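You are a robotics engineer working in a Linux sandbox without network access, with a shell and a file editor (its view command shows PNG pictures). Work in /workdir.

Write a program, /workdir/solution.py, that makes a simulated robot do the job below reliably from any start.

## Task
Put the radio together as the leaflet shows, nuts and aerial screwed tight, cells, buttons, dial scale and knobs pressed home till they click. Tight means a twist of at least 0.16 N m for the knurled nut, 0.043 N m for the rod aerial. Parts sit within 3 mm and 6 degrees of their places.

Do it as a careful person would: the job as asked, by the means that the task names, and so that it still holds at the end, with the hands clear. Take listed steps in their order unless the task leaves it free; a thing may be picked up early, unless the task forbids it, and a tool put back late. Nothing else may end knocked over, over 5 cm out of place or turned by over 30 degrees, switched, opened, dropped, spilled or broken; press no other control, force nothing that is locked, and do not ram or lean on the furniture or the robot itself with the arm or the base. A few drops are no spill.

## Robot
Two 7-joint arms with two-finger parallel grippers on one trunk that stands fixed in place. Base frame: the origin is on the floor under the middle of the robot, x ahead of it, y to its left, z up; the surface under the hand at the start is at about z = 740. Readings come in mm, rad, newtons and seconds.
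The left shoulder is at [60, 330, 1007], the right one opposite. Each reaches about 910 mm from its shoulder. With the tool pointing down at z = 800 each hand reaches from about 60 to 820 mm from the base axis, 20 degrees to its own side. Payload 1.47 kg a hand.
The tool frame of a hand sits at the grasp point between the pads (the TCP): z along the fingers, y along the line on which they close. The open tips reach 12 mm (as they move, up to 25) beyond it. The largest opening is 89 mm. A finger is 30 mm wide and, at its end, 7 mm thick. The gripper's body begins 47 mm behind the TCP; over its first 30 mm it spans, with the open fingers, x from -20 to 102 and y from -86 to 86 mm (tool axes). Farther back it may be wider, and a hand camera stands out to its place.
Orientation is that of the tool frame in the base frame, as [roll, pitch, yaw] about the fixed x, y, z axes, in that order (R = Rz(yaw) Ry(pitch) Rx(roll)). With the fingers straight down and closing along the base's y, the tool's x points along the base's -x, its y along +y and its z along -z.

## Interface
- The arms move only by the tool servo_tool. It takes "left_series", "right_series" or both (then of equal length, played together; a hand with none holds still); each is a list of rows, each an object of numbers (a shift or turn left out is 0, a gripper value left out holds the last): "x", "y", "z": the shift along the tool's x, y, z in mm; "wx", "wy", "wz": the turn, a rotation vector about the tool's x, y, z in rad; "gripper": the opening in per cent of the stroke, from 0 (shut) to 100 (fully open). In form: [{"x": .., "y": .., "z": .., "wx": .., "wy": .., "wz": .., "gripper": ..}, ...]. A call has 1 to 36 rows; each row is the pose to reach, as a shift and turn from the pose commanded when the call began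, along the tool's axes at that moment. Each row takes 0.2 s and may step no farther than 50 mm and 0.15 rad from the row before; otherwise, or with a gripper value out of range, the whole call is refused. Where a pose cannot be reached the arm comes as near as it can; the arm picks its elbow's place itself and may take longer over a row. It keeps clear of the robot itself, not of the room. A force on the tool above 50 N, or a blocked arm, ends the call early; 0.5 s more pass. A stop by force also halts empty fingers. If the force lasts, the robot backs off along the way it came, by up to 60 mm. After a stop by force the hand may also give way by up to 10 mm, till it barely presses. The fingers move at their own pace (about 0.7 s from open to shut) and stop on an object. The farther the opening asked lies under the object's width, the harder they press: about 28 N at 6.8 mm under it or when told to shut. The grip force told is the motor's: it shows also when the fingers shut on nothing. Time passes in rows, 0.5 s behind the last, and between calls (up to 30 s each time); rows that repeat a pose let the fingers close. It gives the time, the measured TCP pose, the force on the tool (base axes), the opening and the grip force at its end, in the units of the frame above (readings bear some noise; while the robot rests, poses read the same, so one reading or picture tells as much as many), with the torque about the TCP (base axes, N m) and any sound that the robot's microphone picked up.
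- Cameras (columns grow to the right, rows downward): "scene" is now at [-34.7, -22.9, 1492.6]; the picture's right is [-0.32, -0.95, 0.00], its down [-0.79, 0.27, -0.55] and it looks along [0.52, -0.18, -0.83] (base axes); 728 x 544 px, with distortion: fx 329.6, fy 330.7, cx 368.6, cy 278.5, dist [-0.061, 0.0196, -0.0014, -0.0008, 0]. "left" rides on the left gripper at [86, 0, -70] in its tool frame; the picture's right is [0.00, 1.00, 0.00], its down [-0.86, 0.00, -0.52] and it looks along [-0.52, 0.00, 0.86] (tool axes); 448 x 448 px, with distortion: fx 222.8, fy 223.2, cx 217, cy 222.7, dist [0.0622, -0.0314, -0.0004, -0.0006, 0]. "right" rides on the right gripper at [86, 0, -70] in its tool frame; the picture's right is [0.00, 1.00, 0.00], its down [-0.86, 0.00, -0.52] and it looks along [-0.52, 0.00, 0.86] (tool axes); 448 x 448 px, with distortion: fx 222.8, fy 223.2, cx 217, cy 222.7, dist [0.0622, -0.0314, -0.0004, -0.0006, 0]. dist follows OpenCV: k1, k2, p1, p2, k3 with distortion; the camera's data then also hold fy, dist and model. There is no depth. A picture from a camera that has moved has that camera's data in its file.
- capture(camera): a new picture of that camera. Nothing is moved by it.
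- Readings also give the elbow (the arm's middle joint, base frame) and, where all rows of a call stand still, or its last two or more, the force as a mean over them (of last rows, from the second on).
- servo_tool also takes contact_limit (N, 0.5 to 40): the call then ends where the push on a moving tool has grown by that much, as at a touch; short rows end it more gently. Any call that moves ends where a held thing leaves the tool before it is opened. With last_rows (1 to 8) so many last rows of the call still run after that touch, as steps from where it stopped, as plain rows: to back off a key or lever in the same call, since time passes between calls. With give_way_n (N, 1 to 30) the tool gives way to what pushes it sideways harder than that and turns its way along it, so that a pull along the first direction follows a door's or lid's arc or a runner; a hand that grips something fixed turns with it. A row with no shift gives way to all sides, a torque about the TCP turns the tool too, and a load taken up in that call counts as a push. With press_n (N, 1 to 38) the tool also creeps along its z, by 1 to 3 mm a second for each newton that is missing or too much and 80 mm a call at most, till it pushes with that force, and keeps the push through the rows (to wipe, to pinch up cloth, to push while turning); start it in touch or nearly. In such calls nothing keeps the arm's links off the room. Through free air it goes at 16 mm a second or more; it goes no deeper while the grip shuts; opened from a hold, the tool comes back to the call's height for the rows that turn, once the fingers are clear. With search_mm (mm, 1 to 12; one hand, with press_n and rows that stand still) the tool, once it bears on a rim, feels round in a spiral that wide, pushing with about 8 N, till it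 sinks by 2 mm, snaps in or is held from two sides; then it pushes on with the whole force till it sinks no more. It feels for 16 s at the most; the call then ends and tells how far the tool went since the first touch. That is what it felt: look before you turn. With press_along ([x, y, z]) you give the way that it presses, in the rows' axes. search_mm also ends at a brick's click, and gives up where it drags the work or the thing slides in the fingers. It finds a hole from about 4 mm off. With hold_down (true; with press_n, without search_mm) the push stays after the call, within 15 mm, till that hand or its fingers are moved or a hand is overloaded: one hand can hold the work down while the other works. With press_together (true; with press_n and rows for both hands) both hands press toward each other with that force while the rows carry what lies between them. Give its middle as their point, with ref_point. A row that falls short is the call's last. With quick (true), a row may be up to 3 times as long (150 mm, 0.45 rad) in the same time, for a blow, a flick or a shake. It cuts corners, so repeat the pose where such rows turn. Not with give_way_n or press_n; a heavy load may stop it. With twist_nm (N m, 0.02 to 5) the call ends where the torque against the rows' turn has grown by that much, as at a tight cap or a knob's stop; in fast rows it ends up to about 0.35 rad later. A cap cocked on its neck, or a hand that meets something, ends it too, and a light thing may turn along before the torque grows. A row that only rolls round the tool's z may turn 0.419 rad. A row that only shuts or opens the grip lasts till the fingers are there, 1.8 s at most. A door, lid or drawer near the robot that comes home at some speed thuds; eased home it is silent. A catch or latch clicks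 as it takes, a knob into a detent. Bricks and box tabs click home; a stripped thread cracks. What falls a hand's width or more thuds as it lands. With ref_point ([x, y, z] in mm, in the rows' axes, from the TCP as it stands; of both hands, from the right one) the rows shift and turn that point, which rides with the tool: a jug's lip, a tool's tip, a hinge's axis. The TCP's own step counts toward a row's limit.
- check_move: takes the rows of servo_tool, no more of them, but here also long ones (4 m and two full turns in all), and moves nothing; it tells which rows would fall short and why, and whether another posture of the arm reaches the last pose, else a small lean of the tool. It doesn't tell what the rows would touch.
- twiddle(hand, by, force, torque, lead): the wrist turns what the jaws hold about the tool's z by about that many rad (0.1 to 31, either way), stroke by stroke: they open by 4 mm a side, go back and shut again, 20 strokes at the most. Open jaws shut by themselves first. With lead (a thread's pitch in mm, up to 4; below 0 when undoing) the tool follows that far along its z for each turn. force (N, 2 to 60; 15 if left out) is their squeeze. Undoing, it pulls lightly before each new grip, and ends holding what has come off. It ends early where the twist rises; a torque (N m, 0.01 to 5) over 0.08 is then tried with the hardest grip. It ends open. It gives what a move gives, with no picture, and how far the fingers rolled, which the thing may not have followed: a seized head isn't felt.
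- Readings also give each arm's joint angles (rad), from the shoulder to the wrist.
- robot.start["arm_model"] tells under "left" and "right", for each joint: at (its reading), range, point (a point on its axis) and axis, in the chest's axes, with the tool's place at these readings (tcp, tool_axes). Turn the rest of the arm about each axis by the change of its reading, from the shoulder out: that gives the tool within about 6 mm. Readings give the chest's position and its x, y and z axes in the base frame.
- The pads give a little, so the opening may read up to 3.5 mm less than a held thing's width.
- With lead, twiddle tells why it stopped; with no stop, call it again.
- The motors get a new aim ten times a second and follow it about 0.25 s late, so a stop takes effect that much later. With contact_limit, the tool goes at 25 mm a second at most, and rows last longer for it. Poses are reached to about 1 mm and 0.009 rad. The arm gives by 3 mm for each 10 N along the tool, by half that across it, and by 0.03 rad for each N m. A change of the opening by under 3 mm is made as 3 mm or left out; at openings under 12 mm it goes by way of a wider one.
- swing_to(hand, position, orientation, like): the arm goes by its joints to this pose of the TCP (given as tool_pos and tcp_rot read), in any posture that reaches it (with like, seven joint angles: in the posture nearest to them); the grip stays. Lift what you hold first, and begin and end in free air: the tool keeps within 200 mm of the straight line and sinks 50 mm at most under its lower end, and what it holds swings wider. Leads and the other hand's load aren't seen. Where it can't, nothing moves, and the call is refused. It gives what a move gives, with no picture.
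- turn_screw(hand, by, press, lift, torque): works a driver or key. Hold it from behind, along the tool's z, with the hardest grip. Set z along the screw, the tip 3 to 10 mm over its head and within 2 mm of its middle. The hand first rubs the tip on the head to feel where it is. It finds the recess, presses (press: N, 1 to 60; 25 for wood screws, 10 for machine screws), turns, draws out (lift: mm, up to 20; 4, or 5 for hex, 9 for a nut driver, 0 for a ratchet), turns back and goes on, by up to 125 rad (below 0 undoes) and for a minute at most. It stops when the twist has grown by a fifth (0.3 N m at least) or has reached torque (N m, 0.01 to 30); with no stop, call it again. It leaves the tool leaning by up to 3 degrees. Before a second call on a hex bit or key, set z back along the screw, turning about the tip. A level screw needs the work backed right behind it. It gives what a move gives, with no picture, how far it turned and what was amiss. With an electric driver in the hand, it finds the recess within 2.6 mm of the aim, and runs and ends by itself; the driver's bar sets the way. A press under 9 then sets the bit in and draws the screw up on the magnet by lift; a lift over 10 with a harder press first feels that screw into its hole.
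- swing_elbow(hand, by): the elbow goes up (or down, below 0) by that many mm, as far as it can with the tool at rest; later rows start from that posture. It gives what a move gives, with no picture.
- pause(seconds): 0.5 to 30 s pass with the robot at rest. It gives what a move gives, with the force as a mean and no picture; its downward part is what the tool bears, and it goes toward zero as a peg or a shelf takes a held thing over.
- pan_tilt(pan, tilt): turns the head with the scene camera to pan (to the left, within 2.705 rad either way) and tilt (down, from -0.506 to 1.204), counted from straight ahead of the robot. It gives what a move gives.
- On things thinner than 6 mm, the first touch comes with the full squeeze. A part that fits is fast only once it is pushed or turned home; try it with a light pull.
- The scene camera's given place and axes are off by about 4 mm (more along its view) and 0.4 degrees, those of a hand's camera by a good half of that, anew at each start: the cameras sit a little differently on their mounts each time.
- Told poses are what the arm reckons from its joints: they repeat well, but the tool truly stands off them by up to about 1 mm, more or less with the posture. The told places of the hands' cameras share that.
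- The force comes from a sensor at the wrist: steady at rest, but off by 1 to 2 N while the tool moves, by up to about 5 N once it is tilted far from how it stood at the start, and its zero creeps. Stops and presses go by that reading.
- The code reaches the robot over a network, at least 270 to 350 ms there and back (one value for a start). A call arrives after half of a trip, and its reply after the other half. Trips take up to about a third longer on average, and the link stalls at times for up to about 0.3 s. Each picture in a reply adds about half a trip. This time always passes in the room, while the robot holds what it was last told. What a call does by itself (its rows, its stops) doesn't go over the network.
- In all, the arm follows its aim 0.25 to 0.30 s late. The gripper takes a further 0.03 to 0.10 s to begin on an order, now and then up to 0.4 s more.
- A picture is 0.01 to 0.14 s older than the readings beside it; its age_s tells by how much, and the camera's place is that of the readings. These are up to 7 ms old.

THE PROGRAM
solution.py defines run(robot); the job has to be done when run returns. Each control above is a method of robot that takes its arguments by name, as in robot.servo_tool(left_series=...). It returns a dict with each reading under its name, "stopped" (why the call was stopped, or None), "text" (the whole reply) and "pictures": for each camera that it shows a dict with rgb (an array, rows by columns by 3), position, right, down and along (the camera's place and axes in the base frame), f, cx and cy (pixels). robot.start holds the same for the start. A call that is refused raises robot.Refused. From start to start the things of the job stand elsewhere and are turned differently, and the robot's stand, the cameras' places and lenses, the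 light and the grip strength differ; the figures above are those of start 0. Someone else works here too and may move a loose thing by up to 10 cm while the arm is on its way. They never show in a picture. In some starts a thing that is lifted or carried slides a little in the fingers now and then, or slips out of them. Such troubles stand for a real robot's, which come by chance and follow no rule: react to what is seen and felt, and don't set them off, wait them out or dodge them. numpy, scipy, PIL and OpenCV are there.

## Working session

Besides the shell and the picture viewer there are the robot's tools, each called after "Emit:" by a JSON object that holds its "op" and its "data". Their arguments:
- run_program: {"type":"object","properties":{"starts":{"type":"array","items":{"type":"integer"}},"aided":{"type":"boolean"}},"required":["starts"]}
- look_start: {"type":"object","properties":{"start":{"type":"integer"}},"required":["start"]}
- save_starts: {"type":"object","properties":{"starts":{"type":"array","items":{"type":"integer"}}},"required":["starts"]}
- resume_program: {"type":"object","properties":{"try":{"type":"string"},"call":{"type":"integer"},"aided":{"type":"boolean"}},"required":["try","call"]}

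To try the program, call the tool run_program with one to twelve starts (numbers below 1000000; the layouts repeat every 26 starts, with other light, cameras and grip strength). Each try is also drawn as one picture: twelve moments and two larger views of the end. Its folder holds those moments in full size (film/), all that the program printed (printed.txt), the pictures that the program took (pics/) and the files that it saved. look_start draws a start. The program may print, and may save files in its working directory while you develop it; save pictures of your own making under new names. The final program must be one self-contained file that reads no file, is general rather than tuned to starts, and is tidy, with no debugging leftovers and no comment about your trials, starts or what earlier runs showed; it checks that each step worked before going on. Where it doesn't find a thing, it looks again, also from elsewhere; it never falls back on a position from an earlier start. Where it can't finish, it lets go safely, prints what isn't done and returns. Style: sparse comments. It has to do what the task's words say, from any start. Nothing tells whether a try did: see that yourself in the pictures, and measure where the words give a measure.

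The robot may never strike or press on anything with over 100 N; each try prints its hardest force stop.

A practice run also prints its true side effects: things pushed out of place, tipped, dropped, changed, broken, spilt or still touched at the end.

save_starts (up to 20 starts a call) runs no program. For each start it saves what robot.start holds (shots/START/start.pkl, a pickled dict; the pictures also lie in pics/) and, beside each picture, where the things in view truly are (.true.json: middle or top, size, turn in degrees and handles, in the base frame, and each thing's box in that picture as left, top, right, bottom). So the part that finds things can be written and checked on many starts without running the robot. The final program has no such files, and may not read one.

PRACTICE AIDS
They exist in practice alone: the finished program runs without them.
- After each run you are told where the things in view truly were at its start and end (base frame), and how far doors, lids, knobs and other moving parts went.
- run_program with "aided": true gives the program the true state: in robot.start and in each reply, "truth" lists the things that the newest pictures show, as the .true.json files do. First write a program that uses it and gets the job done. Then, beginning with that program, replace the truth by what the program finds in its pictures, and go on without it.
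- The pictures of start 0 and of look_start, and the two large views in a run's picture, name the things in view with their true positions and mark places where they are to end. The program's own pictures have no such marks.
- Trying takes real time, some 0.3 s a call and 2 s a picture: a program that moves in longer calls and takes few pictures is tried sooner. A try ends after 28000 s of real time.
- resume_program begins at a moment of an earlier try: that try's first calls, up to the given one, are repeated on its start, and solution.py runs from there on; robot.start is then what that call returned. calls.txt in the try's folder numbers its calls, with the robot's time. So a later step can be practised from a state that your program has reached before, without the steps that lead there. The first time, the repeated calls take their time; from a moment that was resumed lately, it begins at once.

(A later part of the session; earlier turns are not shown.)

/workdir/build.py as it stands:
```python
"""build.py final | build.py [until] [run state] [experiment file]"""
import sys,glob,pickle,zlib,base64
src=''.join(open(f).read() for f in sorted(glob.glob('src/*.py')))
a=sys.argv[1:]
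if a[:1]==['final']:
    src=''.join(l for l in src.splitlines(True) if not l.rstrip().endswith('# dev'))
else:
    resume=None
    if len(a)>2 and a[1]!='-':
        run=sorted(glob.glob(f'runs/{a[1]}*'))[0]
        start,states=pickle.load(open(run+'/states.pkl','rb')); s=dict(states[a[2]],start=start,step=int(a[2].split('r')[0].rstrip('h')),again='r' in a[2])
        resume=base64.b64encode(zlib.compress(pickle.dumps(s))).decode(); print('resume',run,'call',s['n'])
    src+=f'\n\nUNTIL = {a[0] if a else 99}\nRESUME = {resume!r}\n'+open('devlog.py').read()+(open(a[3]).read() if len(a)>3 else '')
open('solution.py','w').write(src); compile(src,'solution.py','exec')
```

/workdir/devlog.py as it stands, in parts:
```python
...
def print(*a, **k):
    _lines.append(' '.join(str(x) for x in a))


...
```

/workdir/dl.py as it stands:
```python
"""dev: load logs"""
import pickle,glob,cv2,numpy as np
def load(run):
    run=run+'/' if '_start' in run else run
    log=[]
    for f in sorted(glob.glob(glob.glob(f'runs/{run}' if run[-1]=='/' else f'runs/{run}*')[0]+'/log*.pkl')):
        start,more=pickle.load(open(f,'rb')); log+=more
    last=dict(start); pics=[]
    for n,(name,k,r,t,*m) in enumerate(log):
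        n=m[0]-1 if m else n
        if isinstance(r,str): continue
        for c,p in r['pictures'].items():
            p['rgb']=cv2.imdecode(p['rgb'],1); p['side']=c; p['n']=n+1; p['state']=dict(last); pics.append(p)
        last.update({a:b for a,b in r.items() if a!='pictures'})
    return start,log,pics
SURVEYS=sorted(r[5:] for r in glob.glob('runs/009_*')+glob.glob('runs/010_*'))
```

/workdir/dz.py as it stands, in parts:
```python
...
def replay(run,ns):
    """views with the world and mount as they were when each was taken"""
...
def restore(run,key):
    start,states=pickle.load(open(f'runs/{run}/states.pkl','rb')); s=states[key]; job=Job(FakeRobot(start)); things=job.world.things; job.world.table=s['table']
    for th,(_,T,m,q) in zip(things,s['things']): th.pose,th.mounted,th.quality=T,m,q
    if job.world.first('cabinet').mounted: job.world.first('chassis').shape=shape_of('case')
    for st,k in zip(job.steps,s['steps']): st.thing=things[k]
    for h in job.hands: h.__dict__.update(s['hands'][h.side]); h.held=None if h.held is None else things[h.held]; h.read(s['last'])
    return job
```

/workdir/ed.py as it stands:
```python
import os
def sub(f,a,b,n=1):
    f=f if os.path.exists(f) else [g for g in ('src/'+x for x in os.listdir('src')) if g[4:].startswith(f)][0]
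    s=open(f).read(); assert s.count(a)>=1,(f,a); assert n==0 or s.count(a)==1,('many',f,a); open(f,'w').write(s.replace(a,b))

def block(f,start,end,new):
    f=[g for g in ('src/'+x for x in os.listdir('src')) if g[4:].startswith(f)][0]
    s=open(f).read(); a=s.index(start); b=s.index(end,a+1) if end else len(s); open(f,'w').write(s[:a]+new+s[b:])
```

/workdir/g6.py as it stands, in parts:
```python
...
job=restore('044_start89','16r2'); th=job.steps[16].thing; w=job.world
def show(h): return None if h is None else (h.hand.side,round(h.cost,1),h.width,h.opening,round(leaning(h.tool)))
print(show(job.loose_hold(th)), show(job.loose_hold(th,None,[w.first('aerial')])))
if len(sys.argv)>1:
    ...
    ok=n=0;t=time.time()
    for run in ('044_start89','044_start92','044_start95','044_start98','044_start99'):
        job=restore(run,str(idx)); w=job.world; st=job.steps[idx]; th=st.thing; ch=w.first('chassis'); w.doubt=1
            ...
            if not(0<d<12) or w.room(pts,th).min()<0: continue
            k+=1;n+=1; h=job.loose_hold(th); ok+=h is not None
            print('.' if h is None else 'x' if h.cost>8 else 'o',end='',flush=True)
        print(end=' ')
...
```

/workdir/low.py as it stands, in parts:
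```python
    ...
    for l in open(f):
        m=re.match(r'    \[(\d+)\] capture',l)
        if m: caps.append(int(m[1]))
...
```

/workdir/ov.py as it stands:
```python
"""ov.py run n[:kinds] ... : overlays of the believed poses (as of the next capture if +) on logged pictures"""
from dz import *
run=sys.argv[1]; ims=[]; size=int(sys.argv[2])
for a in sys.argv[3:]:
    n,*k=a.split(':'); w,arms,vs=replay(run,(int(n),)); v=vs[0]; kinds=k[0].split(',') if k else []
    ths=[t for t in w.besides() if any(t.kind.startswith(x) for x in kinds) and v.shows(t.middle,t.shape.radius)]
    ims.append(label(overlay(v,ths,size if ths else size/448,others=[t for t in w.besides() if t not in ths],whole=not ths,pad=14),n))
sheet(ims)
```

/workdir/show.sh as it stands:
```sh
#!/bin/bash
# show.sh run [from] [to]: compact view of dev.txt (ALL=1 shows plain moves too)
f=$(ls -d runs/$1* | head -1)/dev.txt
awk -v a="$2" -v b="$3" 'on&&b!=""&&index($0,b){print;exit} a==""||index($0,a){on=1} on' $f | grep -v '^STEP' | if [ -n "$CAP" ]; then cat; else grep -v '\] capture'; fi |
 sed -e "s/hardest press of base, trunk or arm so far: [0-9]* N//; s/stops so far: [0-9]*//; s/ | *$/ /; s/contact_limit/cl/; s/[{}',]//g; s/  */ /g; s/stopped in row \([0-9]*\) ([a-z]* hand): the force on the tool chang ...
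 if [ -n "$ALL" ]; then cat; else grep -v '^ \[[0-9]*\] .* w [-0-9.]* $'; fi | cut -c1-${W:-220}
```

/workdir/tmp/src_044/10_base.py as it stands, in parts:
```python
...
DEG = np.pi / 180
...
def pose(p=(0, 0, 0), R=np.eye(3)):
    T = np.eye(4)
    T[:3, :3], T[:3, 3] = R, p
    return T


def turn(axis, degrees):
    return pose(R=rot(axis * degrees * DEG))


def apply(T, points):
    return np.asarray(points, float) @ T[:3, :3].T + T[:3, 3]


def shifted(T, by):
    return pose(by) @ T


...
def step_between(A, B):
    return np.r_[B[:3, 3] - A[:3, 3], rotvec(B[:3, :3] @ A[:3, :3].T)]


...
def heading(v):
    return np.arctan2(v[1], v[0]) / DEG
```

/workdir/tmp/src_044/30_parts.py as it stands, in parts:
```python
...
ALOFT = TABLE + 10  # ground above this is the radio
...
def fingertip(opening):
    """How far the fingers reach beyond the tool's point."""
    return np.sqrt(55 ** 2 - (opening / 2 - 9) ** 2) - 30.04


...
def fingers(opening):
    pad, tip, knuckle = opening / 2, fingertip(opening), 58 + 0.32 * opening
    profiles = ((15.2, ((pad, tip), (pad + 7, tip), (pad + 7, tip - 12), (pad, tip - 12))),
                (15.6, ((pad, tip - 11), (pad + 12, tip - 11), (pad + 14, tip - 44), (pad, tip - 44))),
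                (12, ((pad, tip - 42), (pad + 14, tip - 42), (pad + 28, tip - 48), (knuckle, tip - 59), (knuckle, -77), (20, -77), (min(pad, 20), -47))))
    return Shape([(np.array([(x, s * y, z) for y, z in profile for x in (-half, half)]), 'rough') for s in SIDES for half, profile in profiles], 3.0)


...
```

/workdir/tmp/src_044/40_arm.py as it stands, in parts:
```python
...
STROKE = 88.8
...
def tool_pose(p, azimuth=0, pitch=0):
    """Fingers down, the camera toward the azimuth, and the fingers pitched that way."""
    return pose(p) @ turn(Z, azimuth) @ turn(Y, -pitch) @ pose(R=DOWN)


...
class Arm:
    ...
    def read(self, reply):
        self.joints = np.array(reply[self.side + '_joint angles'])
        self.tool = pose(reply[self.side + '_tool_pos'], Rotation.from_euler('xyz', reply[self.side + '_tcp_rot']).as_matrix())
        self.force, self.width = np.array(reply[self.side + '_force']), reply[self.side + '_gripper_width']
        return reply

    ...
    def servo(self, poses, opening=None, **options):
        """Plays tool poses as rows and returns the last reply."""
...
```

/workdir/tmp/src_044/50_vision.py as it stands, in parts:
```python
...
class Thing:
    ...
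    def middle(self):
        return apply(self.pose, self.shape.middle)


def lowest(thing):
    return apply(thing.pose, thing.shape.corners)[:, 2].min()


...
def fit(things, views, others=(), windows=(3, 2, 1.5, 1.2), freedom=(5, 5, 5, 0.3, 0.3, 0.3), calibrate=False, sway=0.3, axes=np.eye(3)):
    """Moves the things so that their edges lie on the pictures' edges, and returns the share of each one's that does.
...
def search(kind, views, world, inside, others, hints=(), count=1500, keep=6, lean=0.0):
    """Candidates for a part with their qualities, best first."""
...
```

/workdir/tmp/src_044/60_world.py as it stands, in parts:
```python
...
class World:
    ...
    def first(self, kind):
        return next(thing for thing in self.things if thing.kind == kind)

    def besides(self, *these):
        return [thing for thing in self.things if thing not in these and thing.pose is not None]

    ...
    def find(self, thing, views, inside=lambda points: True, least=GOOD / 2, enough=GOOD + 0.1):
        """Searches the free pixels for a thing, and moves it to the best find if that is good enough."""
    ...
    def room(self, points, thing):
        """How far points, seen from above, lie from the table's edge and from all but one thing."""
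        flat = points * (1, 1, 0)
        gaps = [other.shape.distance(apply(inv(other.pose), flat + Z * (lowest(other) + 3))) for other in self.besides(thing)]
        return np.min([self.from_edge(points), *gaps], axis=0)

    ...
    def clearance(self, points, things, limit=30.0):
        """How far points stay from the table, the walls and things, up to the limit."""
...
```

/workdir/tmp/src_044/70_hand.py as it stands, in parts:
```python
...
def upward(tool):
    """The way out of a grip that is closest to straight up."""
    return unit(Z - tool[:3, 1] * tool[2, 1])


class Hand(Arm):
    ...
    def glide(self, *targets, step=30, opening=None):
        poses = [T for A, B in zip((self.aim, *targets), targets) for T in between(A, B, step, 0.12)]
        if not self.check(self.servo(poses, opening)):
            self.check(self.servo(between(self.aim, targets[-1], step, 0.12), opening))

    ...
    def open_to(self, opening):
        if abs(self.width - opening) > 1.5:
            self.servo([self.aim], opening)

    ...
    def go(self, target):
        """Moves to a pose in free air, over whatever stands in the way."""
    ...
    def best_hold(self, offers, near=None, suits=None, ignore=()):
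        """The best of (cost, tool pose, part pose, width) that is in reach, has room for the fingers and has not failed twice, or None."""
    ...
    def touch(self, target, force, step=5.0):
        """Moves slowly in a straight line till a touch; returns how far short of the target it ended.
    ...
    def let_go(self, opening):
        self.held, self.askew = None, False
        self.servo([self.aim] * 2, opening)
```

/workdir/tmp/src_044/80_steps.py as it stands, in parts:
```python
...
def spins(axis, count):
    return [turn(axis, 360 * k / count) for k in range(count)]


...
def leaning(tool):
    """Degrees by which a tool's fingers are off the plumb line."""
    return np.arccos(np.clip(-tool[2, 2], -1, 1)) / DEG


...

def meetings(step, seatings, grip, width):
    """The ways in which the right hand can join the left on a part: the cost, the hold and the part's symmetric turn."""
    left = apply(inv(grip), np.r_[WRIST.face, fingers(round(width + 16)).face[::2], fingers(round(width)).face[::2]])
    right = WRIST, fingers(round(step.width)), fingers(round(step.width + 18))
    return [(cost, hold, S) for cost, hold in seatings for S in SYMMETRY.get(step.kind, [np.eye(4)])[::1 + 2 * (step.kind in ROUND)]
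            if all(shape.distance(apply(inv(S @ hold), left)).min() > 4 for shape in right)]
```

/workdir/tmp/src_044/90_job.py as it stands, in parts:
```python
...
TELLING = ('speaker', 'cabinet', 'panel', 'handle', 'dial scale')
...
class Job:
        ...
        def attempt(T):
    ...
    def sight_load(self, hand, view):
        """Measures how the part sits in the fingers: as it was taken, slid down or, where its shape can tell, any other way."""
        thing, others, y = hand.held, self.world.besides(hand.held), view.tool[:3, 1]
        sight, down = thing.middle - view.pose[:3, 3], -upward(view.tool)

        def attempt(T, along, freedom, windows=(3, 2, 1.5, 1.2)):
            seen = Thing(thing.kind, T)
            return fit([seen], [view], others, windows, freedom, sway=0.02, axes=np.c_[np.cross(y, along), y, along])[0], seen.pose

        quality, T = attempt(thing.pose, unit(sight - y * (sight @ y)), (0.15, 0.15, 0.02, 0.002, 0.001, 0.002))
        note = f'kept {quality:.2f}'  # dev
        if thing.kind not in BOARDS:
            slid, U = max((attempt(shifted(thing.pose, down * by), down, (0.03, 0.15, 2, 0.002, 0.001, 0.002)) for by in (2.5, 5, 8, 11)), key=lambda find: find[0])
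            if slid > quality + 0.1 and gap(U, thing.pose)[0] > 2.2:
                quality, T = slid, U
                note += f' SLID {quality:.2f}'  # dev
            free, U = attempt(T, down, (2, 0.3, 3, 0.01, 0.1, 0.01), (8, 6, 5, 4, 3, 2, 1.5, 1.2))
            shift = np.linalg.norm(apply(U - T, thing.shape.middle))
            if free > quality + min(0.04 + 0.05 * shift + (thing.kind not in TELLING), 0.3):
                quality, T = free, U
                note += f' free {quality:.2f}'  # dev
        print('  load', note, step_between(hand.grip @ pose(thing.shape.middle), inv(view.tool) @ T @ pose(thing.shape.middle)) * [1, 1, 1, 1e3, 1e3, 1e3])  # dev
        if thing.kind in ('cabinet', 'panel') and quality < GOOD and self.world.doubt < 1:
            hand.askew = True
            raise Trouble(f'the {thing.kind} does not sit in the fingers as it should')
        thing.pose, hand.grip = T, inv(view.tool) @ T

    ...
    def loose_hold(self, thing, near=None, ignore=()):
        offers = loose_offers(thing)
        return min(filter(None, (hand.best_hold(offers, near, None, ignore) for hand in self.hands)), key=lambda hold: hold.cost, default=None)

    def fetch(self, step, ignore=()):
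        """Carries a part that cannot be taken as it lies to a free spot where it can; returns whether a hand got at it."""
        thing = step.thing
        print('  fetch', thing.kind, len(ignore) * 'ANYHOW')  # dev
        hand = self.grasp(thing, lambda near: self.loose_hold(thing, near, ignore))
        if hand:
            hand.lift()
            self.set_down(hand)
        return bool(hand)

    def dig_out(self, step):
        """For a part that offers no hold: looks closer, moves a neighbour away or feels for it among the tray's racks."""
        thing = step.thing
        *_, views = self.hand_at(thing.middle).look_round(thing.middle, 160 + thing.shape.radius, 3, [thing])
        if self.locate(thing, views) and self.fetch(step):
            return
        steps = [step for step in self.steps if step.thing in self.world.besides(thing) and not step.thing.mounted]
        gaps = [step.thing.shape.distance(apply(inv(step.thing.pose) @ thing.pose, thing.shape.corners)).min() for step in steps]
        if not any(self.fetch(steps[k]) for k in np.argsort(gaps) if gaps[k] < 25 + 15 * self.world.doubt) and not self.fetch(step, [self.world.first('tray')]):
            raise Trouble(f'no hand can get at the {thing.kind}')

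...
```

```bash
cd /workdir && python3 - <<'E'
from ed import *
sub('80','''def meetings(step, seatings, grip, width):''','''def rough_offers(thing, square):
    """Ways to get just some of a part between the fingers, at every 30 degrees from a heading."""
    points, ground, offers = apply(thing.pose, thing.shape.face[:600]), lowest(thing), []
    for azimuth, pitch, shift in itertools.product(square + np.arange(0, 360, 30), (0, -6, -12, -25, 20, 35, 50), range(-40, 41, 4)):
        height = ground + 15.2 * abs(np.sin(pitch * DEG)) + (-1.0 if thing.middle[2] < ground + 3 else 1.0)
        tips = tool_pose(np.r_[thing.middle[:2], height] + turn(Z, azimuth)[:3, 0] * shift, azimuth, pitch)
        x, y, z = apply(inv(tips), points).T
        y = y[(np.abs(x) < 15.2) & (z < 0)]
        if len(y) > 0.12 * len(points) and (width := np.ptp(y)) < STROKE - 8:
            offers.append((2 - 2 * len(y) / len(points), tips @ pose((0, y.min() + width / 2, -fingertip(width))), thing.pose, width))
    return offers


def meetings(step, seatings, grip, width):''')
block('90',"    def dig_out(self, step):","        thing = step.thing\n        *_, views",'''    def rough_hold(self, thing):
        offers = rough_offers(thing, heading(self.world.first('chassis').pose[:3, 0]))
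        offers = [offer for offer in offers if self.right.clearance([shifted(offer[1], 3 * Z)], round(offer[3]) + 8, [thing], 2) > 1.5]
        return min(filter(None, (hand.best_hold(offers) for hand in self.hands)), key=lambda hold: hold.cost, default=None)

    def drag_out(self, thing):
        """Pulls a part that lies too close to the radio into the open; returns whether a hand got at it."""
        hold = lowest(thing) < ALOFT and self.rough_hold(thing)
        if not hold:
            return False
        hand, above = hold.hand, shifted(hold.tool, 40 * Z)
        ways = [S[:3, 0] for S in spins(Z, 24) if hand.clearance([shifted(hold.tool, 3 * Z + S[:3, 0] * d) for d in (15, 30, 50)], hold.opening, [thing], 2) > 0]
        way = 50 * max(ways, key=lambda way: sum(self.world.room(apply(thing.pose, thing.shape.corners) + way * d, thing).min() for d in (15, 50)), default=0 * Z)
        print('  drag', hand.side, round(hold.width, 1), round(leaning(hold.tool)), way)  # dev
        hand.open_to(hold.opening)
        hand.go(above)
        self.world.failures.append(hold.tool)
        if hand.touch(hold.tool, 4) < 2.5:
            hand.servo([hand.aim] * 2, max(hold.width - 8, 0))
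            hand.touch(shifted(hand.aim, way + 2 * Z), 8)
            hand.let_go(hold.opening)
            thing.pose = shifted(thing.pose, (hand.tool - hold.tool)[:3, 3] * (1, 1, 0))
        hand.glide(shifted(hand.aim, 40 * Z))
        return True

    def dig_out(self, step):
        """For a part that offers no hold: looks closer, moves a neighbour away, feels for it among the tray's racks or drags it out."""
''')
sub('90','''        if not any(self.fetch(steps[k]) for k in np.argsort(gaps) if gaps[k] < 25 + 15 * self.world.doubt) and not self.fetch(step, [self.world.first('tray')]):
            raise''','''        if any(self.fetch(steps[k]) for k in np.argsort(gaps) if gaps[k] < 25 + 15 * self.world.doubt):
            return
        if not self.fetch(step, [self.world.first('tray')]) and not self.drag_out(thing):
            raise''')
s=open('g6.py').read()
s=s.replace("show(job.loose_hold(th,None,[w.first('aerial')])))","show(job.rough_hold(th)))").replace("'044_start89','044_start92'","'044_start96','044_start92'")
s=s.replace("h=job.loose_hold(th); ok+=h is not None","h=job.loose_hold(th); r=h or job.rough_hold(th); ok+=r is not None").replace("print('.' if h is None else","print('.' if r is None else 'd' if h is None else")
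open('g6.py','w').write(s)
E
timeout 550 python3 g6.py 16 14; grep -n "def rough_hold" src/90_job.py
```

```text
None ('right', np.float64(1.7), np.float64(36.438429811688934), np.float64(54.438429811688934), 12)
dxxdxddx xdddxxdx dddddddx dxdxdxxd xxxxxodd dial scale 40 / 40 49
xddxdxdd dddoodod xxdo.ddd dxdddddd ooxoddxd yellow button 39 / 40 123
272:    def rough_hold(self, thing):
```

```bash
cd /workdir && cat > g7.py <<'E'
from dz import *
run='044_start98'
start,log,pics=dl.load(run)
ns=[p['n'] for p in pics if p['n']>264][:14]
job=restore(run,'8')
for n in ns[3:12:2]:
    w,arms,vs=replay(run,(n,)); v=vs[0]; th=w.first('cabinet'); y=v.tool[:3,1]; down=-upward(v.tool); out=[]
    for a in (-9,-6,-3,0,3,6,9):
        P=v.tool@pose(15*Z); T=P@turn(Y,a)@inv(P)@th.pose; s=Thing('cabinet',T)
        q=fit([s],[v],w.besides(th),(8,6,5,4,3,2,1.5,1.2),(2,.3,3,.01,.1,.01),sway=.02,axes=np.c_[np.cross(y,down),y,down])[0]
        out.append((q,a,step_between(inv(v.tool)@th.pose,inv(v.tool)@s.pose)*[1,1,1,57,57,57]))
    print(n,[round(float(o[0]),2) for o in out],max(out,key=lambda o:o[0])[2])
    s=Thing('cabinet',th.pose); q=fit([s],[v],w.besides(th),(8,6,5,4,3,2,1.5,1.2),(3,3,3,.1,.1,.1),sway=.02)[0]; print('   all free',round(q,2),step_between(inv(v.tool)@th.pose,inv(v.tool)@s.pose)*[1,1,1,57,57,57])
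print(ns)
E
python3 g7.py; python3 build.py 17 044_start89 16r1
```

```text
278 [0.29, 0.31, 0.49, 0.47, 0.47, 0.33, 0.32] [-1.88 -0.1   0.37  0.09 -0.07 -0.03]
   all free 0.47 [ 0.28 -0.07  0.46  0.15  0.36 -0.16]
286 [0.3, 0.42, 0.46, 0.48, 0.48, 0.5, 0.33] [-1.78 -0.16  0.23  0.02  0.09 -0.32]
   all free 0.48 [ 0.44 -0.15  0.27  0.07  0.22 -0.32]
298 [0.31, 0.45, 0.48, 0.48, 0.48, 0.39, 0.34] [ 0.9  -0.22  0.35  0.1  -0.19 -0.11]
   all free 0.49 [ 0.9  -0.25  0.33  0.1  -0.2  -0.09]
310 [0.34, 0.42, 0.45, 0.47, 0.47, 0.47, 0.32] [-0.65 -0.36 -0.12  0.02 -0.63  0.36]
   all free 0.47 [-0.67 -0.43 -0.17  0.03 -0.66  0.4 ]
323 [0.32, 0.43, 0.46, 0.45, 0.47, 0.46, 0.32] [ 1.34 -0.42  0.17  0.03 -0.6   0.1 ]
   all free 0.46 [-0.77 -0.51  0.03  0.   -0.7   0.2 ]
[266, 269, 271, 278, 281, 286, 292, 298, 304, 310, 316, 323, 329, 335]
resume runs/044_start89 call 619
```

```bash
cd /workdir && python3 ov.py 044_start98 448 271:cab 278 278:cab 281:chas; W=130 ./show.sh 044_start98 "=== 8" "=== 9" | head -9;  W=130 ./show.sh 044_start98 "=== 8" "=== 9" | tail -14; W=130 ./show.sh 044_start98 "=== 1 " "=== 8" | grep "inspect\|===\|down"
```

```text
=== 8 cabinet at call 264
 locate cabinet True 0.68 [642.25 -558.12 784.] moved [-0.54 0.21 0.] tilt 0.0 
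 locate cabinet True 0.83 [641.85 -558.1 784.] moved [-0.4 0.02 0.] tilt 0.0 
 load kept 0.46 [0.02 0.19 0.02 0.22 -0.41 4.25]
 radio 0.46 [-0.08 -0.15 0.08 0.83]
 load kept 0.48 [0.25 0.08 0.16 -0.44 0.54 0.4]
 radio 0.43 [-0.14 0.2 0.04 1.58]
 at entry 0 0 [-0.39 0.1 0.33 -2.88 -1.91 -2.07]
 [283] 540.4 servo r 36 cl: 5 [466.1 -360.4 917.4] F [0.4 -0.3 0.3] w 3.2 TOUCH 21
 [428] 830.9 servo r 8 cl: 2.5 [654.5 -615.1 837.5] F [0.3 -0.5 0.3] w 3.2 TOUCH 8
 locate cabinet True 0.78 [706.63 -659.51 784.11] moved [46.63 0.49 34.11] tilt 0.1 
 locate cabinet True 0.65 [706.85 -660.01 784.] moved [0.22 -0.49 -0.11] tilt 0.0 
 locate cabinet True 0.82 [706.73 -659.67 784.] moved [-0.12 0.34 0.] tilt 0.0 
 load kept 0.68 [-0.21 0.32 -0.13 0.18 0.24 2.27]
 radio 0.48 [-0.33 -0.4 0.09 -2.71]
 load kept 0.67 [-0.05 -0.02 -0.01 0.22 0.16 0.18]
 radio 0.46 [0.24 -0.04 0.02 1.34]
 at entry 0 0 [-0.15 0.21 -0.74 1.19 -1.58 -1.84]
 [451] 881.7 servo r 20 cl: 5 [465.2 -361.0 841.5] F [-0.2 0.1 -0.2] w 3.2 TOUCH 20
 down -0.1 [-0.01 0.08 -0.14 2.19 -1.58 -1.85] [-0.2 0.1 -0.2]
 radio 0.47 [0.22 -0.18 0.44 2.43]
 inspect 0.85 0.8 [0.22 -0.83 -0.18 -6.7 -3.08 -0.81]
=== 9 panel at call 454
=== 1 speaker at call 56
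 down 0.7 [0.03 -0.18 0.7 0.67 4.03 3.45] [0. -0.3 0.2]
 inspect 0.71 1.4 [-0.03 0.39 0.19 -17.3 3.46 -0.62]
=== 2 amplifier at call 96
 down 0.1 [0.26 -0.08 0.07 1.41 2.6 2.41] [0.3 0.1 2.7]
 inspect 0.59 1.4 [-0.24 -0.01 -0.02 -4.16 -0.71 -1.43]
=== 3 tuner at call 120
 down 5.4 [0.54 -0. 5.36 -3.09 0.86 -3.73] [0.2 0. -0.4]
 inspect 0.61 1.1 [-0.14 -0.15 -0.02 -0.35 1.84 -2.22]
=== 4 cell at call 153
 down -0.9 [-0.2 0.12 -0.91 -1.41 1.78 2.1] [0.2 -0.5 1.2]
=== 5 cell at call 183
 down -1.1 [-0.3 -0.2 -1.06 0.38 3.46 0.54] [-0.9 -0.7 1.]
=== 6 cell at call 213
 down -0.6 [0.29 -0.28 -0.64 2.26 -3.17 1.56] [-1.7 -0.9 2.6]
=== 7 rod at call 242
 down -0.3 [-0.34 0.24 -0.26 -1.63 -3.98 -3.16] [0. 0. 0.4]
 inspect 0.64 1.6 [0.02 -0.02 0. -0. -2.53 3.09]
=== 8 cabinet at call 264
```

View /workdir/tmp/a.png

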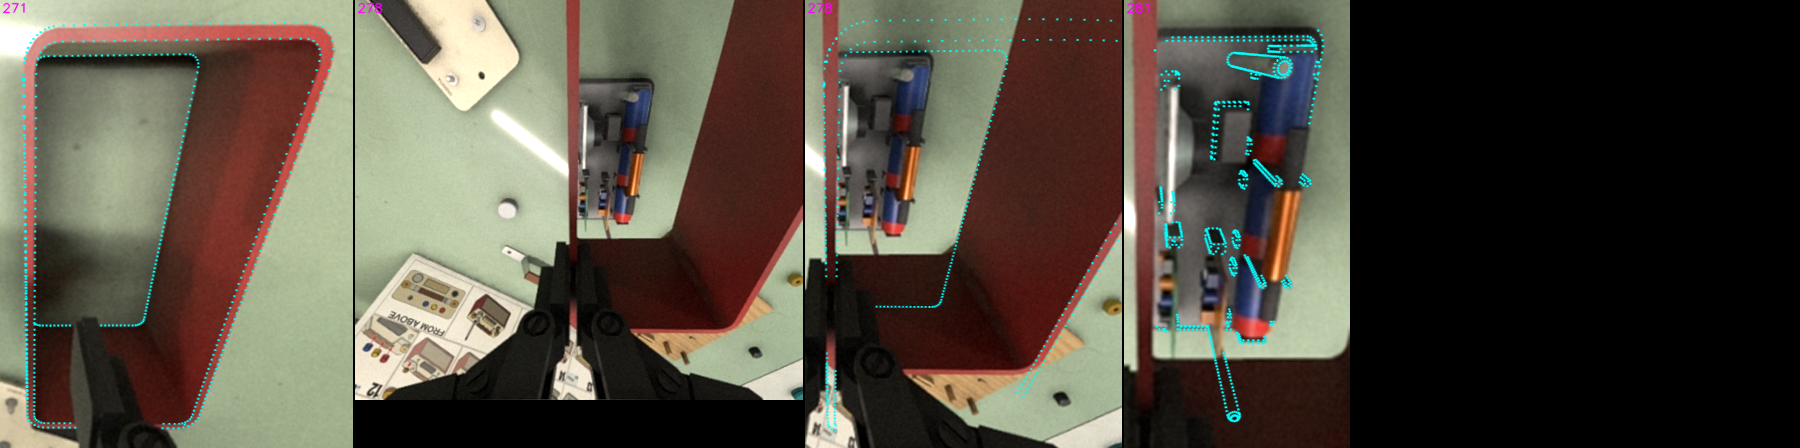

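Emit:
{"op": "resume_program", "data": {"try": "044_start89", "call": 619, "aided": true}}

```text
start 89: the program ran to its end; ended at 1534 s after 88 calls; force stops 0; side effects: none; picture: runs/045_start89/film.png
truly, at the start (base frame, mm): radio chassis middle [608.0, -351.0, 796.0], turned 66.0 degrees; transformer middle [339.0, 0.0, 751.0], turned -53.0 degrees; square speaker middle [691.0, 173.0, 750.0], turned -99.0 degrees; amplifier board middle [699.0, -20.0, 783.0], turned -90.0 degrees; tuner board middle [700.0, -96.0, 778.0], turned -90.0 degrees; ferrite rod middle [338.0, 130.0, 746.0], turned -44.0 degrees; radio cabinet middle [753.0, -603.0, 784.0], turned 124.0 degrees; control panel middle [561.0, -611.0, 750.0], turned 58.0 degrees; carrying handle middle [395.0, -331.0, 758.0], turned -45.0 degrees; radio cell middle [524.0, -49.0, 761.0], turned 20.0 degrees; radio cell middle [639.0, -145.0, 761.0], turned -73.0 degrees; radio cell middle [412.0, -86.0, 753.0], turned 107.0 degrees; knurled nut middle [770.0, 29.0, 746.0], turned -67.0 degrees; knurled nut middle [555.0, -220.0, 746.0], turned -145.0 degrees; red band button middle [498.0, -235.0, 746.0], turned -10.0 degrees; yellow band button middle [784.0, -151.0, 746.0], turned -49.0 degrees
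truly, at the end (base frame, mm): radio chassis middle [611.0, -355.0, 796.0], turned 65.0 degrees; transformer middle [591.0, -393.0, 762.0], turned 65.0 degrees; square speaker middle [617.0, -401.0, 780.0], turned 155.0 degrees; amplifier board middle [634.0, -324.0, 786.0], turned 65.0 degrees; tuner board middle [658.0, -333.0, 781.0], turned 65.0 degrees; ferrite rod middle [588.0, -345.0, 797.0], turned -115.0 degrees; radio cabinet middle [611.0, -356.0, 790.0], turned 65.0 degrees; control panel middle [611.0, -355.0, 839.0], turned 65.0 degrees; carrying handle middle [611.0, -355.0, 856.0], turned 65.0 degrees; radio cell middle [588.0, -345.0, 764.0], turned 64.0 degrees; radio cell middle [566.0, -393.0, 764.0], turned 64.0 degrees; radio cell middle [611.0, -297.0, 764.0], turned 64.0 degrees; knurled nut middle [643.0, -288.0, 848.0], turned -143.0 degrees; knurled nut middle [579.0, -423.0, 848.0], turned -175.0 degrees; red band button middle [562.0, -392.0, 845.0], turned -39.0 degrees; yellow band button middle [573.0, -368.0, 845.0], turned 77.0 degrees
1 done;  ; real 207 cpu 13 MB 154 calls 707 in calls 194
```

```bash
cd /workdir && ALL=1 W=120 ./show.sh 045_start89 "drag" | head -32; sed -i 's/(-9,-6,-3,0,3,6,9)/(-32,-24,-16,-8,0,8,16,24,32)/; /all free/d; /^print(ns)/d' g7.py; python3 g7.py
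```

```text
 drag right 36.4 12 [48.3 12.94 0.]
 [641] 1428.0 servo r 1 g54 [543.9 -248.8 802.7] F [0.6 0.2 -0.3] w 54.0 
 [642] 1429.8 servo r 3 [544.1 -248.9 900.4] F [0.5 -0.1 -0.1] w 54.0 
 [643] 1432.8 swing r [627.3 -232.8 900.6] F [0.5 0.2 -0.7] w 54.0 
 [644] 1434.3 servo r 3 [626.9 -232.4 806.4] F [0.7 -0.2 -0.2] w 54.0 
 [645] 1436.8 servo r 8 cl: 4 [627.2 -232.3 766.2] F [0.6 0.0 -0.5] w 54.0 
 [646] 1438.3 servo r 2 g28 [627.7 -231.8 768.4] F [0.3 0.2 2.5] w 28.4 
 [647] 1441.5 servo r 11 cl: 8 [675.3 -219.6 768.6] F [0.2 0.2 1.7] w 28.1 
 [648] 1443.1 servo r 2 g54 [675.2 -219.6 768.6] F [0.4 0.1 -0.3] w 54.0 
 [649] 1444.5 servo r 2 [675.6 -219.5 808.1] F [0.3 0.1 -0.8] w 54.0 
 [650] 1446.3 servo r 1 g86 [676.1 -219.6 808.4] F [0.4 0.0 -0.6] w 86.0 
 [651] 1448.0 servo r 3 [675.4 -220.7 897.7] F [0.5 -0.1 -0.8] w 86.0 
 [652] 1449.7 swing r [644.2 -295.1 900.4] F [0.7 -0.1 -0.8] w 86.0 
 [653] 1450.9 servo r 1 [644.0 -294.7 877.0] F [0.4 -0.1 -0.5] w 86.0 
 [655] 1452.8 servo r 1 [643.9 -295.1 899.5] F [0.6 0.2 -0.9] w 86.0 
 [656] 1454.3 swing r [686.7 -239.3 900.5] F [0.8 -0.1 -0.9] w 86.0 
 [657] 1456.0 servo r 3 [686.4 -239.8 806.3] F [0.8 0.4 -0.8] w 86.0 
 locate dial scale True 0.71 [688.78 -244.49 741.9] moved [-0.72 -8.95 0.] tilt 0.0 
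 fetch dial scale 
 [659] 1458.9 servo r 3 [686.3 -239.6 899.0] F [0.4 -0.1 -1.2] w 86.0 
 [660] 1460.5 swing r [639.2 -288.0 900.5] F [0.5 0.0 -0.7] w 86.0 
 [661] 1461.8 servo r 1 [639.1 -287.6 876.9] F [0.8 0.2 -0.7] w 86.0 
 [663] 1463.8 servo r 1 [638.8 -287.8 899.6] F [0.7 0.3 -0.8] w 86.0 
 [664] 1465.4 swing r [692.2 -241.9 900.2] F [0.4 0.2 -0.3] w 86.0 
 [665] 1467.1 servo r 3 [691.6 -241.8 805.9] F [0.4 0.2 -0.6] w 86.0 
 locate dial scale True 0.75 [688.83 -244.45 741.9] moved [0.05 0.03 0.] tilt 0.0 
 [667] 1469.5 servo r 1 g86 [695.6 -238.8 785.7] F [0.5 0.0 -0.6] w 86.0 
 [668] 1471.7 servo r 6 cl: 5 [695.9 -238.3 758.2] F [0.8 0.2 -0.6] w 86.0 
 [669] 1473.7 servo r 2 g0 [696.2 -238.7 759.5] F [0.7 -1.0 1.8] w 68.0 
 [670] 1475.3 servo r 3 [694.9 -238.7 798.1] F [0.3 -0.2 -1.1] w 68.0 
 [671] 1478.1 servo r 3 [695.2 -238.4 899.8] F [0.6 0.1 -0.6] w 68.0 
 [672] 1480.4 swing r [397.8 -145.2 899.6] F [0.6 -0.1 -0.8] w 68.0 
278 [0.23, 0.25, 0.23, 0.27, 0.47, 0.32, 0.28, 0.25, 0.23] [ 0.27 -0.09  0.44  0.14  0.32 -0.13]
286 [0.24, 0.3, 0.24, 0.31, 0.48, 0.34, 0.28, 0.3, 0.21] [ 0.44 -0.15  0.27  0.07  0.22 -0.32]
298 [0.25, 0.3, 0.25, 0.31, 0.48, 0.34, 0.29, 0.26, 0.22] [ 0.9  -0.22  0.35  0.1  -0.19 -0.11]
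310 [0.24, 0.26, 0.25, 0.27, 0.47, 0.33, 0.31, 0.31, 0.23] [-0.65 -0.36 -0.12  0.02 -0.63  0.36]
323 [0.24, 0.25, 0.24, 0.32, 0.45, 0.33, 0.29, 0.26, 0.22] [-0.72 -0.45  0.09 -0.   -0.67  0.16]
```

```bash
cd /workdir && sed -i 's/(-32,-24,-16,-8,0,8,16,24,32)/range(-70,71,10)/; s/T=P@turn(Y,a)@inv(P)@th.pose/T=th.pose@pose(a*X)/' g7.py; python3 g7.py; for f in runs/04[024]*/dev.txt; do awk '/^=== /{k=$3;n=0} /^  load/{if(k=="panel"&&n++<1)printf "%s%s ", $3,($4=="free"||$4=="SLID")?">"$5:""}' $f; done
```

```text
278 [0.57, 0.76, 0.76, 0.63, 0.51, 0.53, 0.46, 0.47, 0.39, 0.3, 0.27, 0.27, 0.26, 0.26, 0.23] [50.58  0.01  0.6   0.09  0.06 -0.14]
286 [0.57, 0.77, 0.76, 0.62, 0.55, 0.5, 0.45, 0.48, 0.42, 0.31, 0.3, 0.26, 0.3, 0.28, 0.21] [49.83 -0.05  0.51  0.01 -0.08 -0.3 ]
298 [0.57, 0.78, 0.77, 0.62, 0.56, 0.49, 0.46, 0.48, 0.4, 0.31, 0.29, 0.28, 0.27, 0.28, 0.22] [49.67 -0.1   0.94  0.05 -0.41 -0.11]
310 [0.56, 0.63, 0.74, 0.74, 0.56, 0.48, 0.46, 0.47, 0.43, 0.31, 0.29, 0.26, 0.29, 0.28, 0.23] [48.71  0.01  0.95  0.05 -0.46 -0.04]
323 [0.55, 0.56, 0.76, 0.75, 0.57, 0.48, 0.45, 0.45, 0.39, 0.32, 0.28, 0.26, 0.26, 0.27, 0.2] [48.24 -0.39  1.18 -0.03 -0.83  0.16]
0.72 0.70 0.74 0.66 0.23>0.72 0.73 0.63 0.70 0.56 0.73 0.69 0.72 0.72 0.71 0.67 0.59 0.72 0.69 0.64 0.68 0.72 0.53 0.75 0.69 0.64 0.18>0.64 
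```

```bash
cd /workdir && python3 - <<'E'
from ed import *
sub('90','''            free, U = attempt(T, down, (2, 0.3, 3, 0.01, 0.1, 0.01), (8, 6, 5, 4, 3, 2, 1.5, 1.2))
''','''            starts = [T @ pose(X * by) for by in (range(-75, 76, 15) if thing.kind in ('cabinet', 'panel') and quality < 0.55 else (0,))]
            free, U = max((attempt(start, down, (2, 0.3, 3, 0.01, 0.1, 0.01), (8, 6, 5, 4, 3, 2, 1.5, 1.2)) for start in starts), key=lambda find: find[0])
''')
sub('90',"min(0.04 + 0.05 * shift + (thing.kind not in TELLING), 0.3)","min(0.04 + 0.05 * shift + (thing.kind not in TELLING), 0.18 if len(starts) > 1 else 0.3)")
sub('90','"""Measures how the part sits in the fingers: as it was taken, slid down or, where its shape can tell, any other way."""','"""Measures how the part sits in the fingers: as it was meant to, slid down or, where its shape can tell, any other way."""')
E
cat > g8.py <<'E'
from dz import *
import os,re
for run in sys.argv[1:]:
    lines=open(f'runs/{run}/dev.txt').read().splitlines(); k=None; todo=[]
    for i,l in enumerate(lines):
        if l.startswith('=== '): k=l.split()[2]; first=True
        if l.startswith('  load') and k in('cabinet','panel') and first:
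            first=False
            if float(l.split()[2])<0.57: todo.append((k,int(re.search(r'\[(\d+)\]',lines[i-1]).group(1)),l))
    for k,n,l in todo:
        job=restore(run,'8'); w,arms,vs=replay(run,(n,)); job.world=w; h=arms['right']; h.held=w.first(k); h.grip=inv(vs[0].tool)@h.held.pose; t=time.time()
        print(run,k,' '.join(l.split())); job.sight_load(h,vs[0]); print(round(time.time()-t,1))
E
python3 g8.py $(cd runs; ls -d 04[024]*) 2>&1 | cut -c1-150
```

```text
040_start74 panel load kept 0.23 SLID 0.72 [-0.03 0.24 4.02 -6.87 -2.62 0.4 ]
  load kept 0.25 SLID 0.66 free 0.74 [  0.47   0.9    4.78 -10.98  -2.64   0.28]
0.1
042_start79 panel load kept 0.56 [ 0. 0.26 -0.03 -3.72 0.52 -2.11]
  load kept 0.59 [-0.23  0.04 -0.22 -2.36  0.32  0.55]
0.1
044_start95 panel load kept 0.53 [-0.03 0.03 -0.07 3.56 0.54 1.13]
  load kept 0.40 free 0.56 [ 0.35  0.1  -1.19  2.76 -3.53  1.29]
0.4
044_start98 cabinet load kept 0.46 [ 0.02 0.19 0.02 0.22 -0.41 4.25]
  load kept 0.47 free 0.76 [50.45  0.08  0.6   1.67  1.81 -2.93]
0.5
044_start99 panel load kept 0.18 SLID 0.64 [ 0.08 -0.25 4.89 5.21 0.54 -0.03]
  load kept 0.18 SLID 0.65 [-0.04 -0.3   4.84  5.29 -0.25  1.54]
0.1
```

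```bash
cd /workdir && /usr/bin/time -f "%M KB %e s" python3 g6.py 2>&1 | tail -2; python3 - <<'E'
from dz import *
import resource
a=resource.getrusage(0).ru_maxrss
for k in range(90): fingers(k)
print((resource.getrusage(0).ru_maxrss-a)/1e3,'MB')
E
python3 build.py && cp -r src tmp/src_046
```

```text
bash: line 345: /usr/bin/time: No such file or directory
14.812 MB
```

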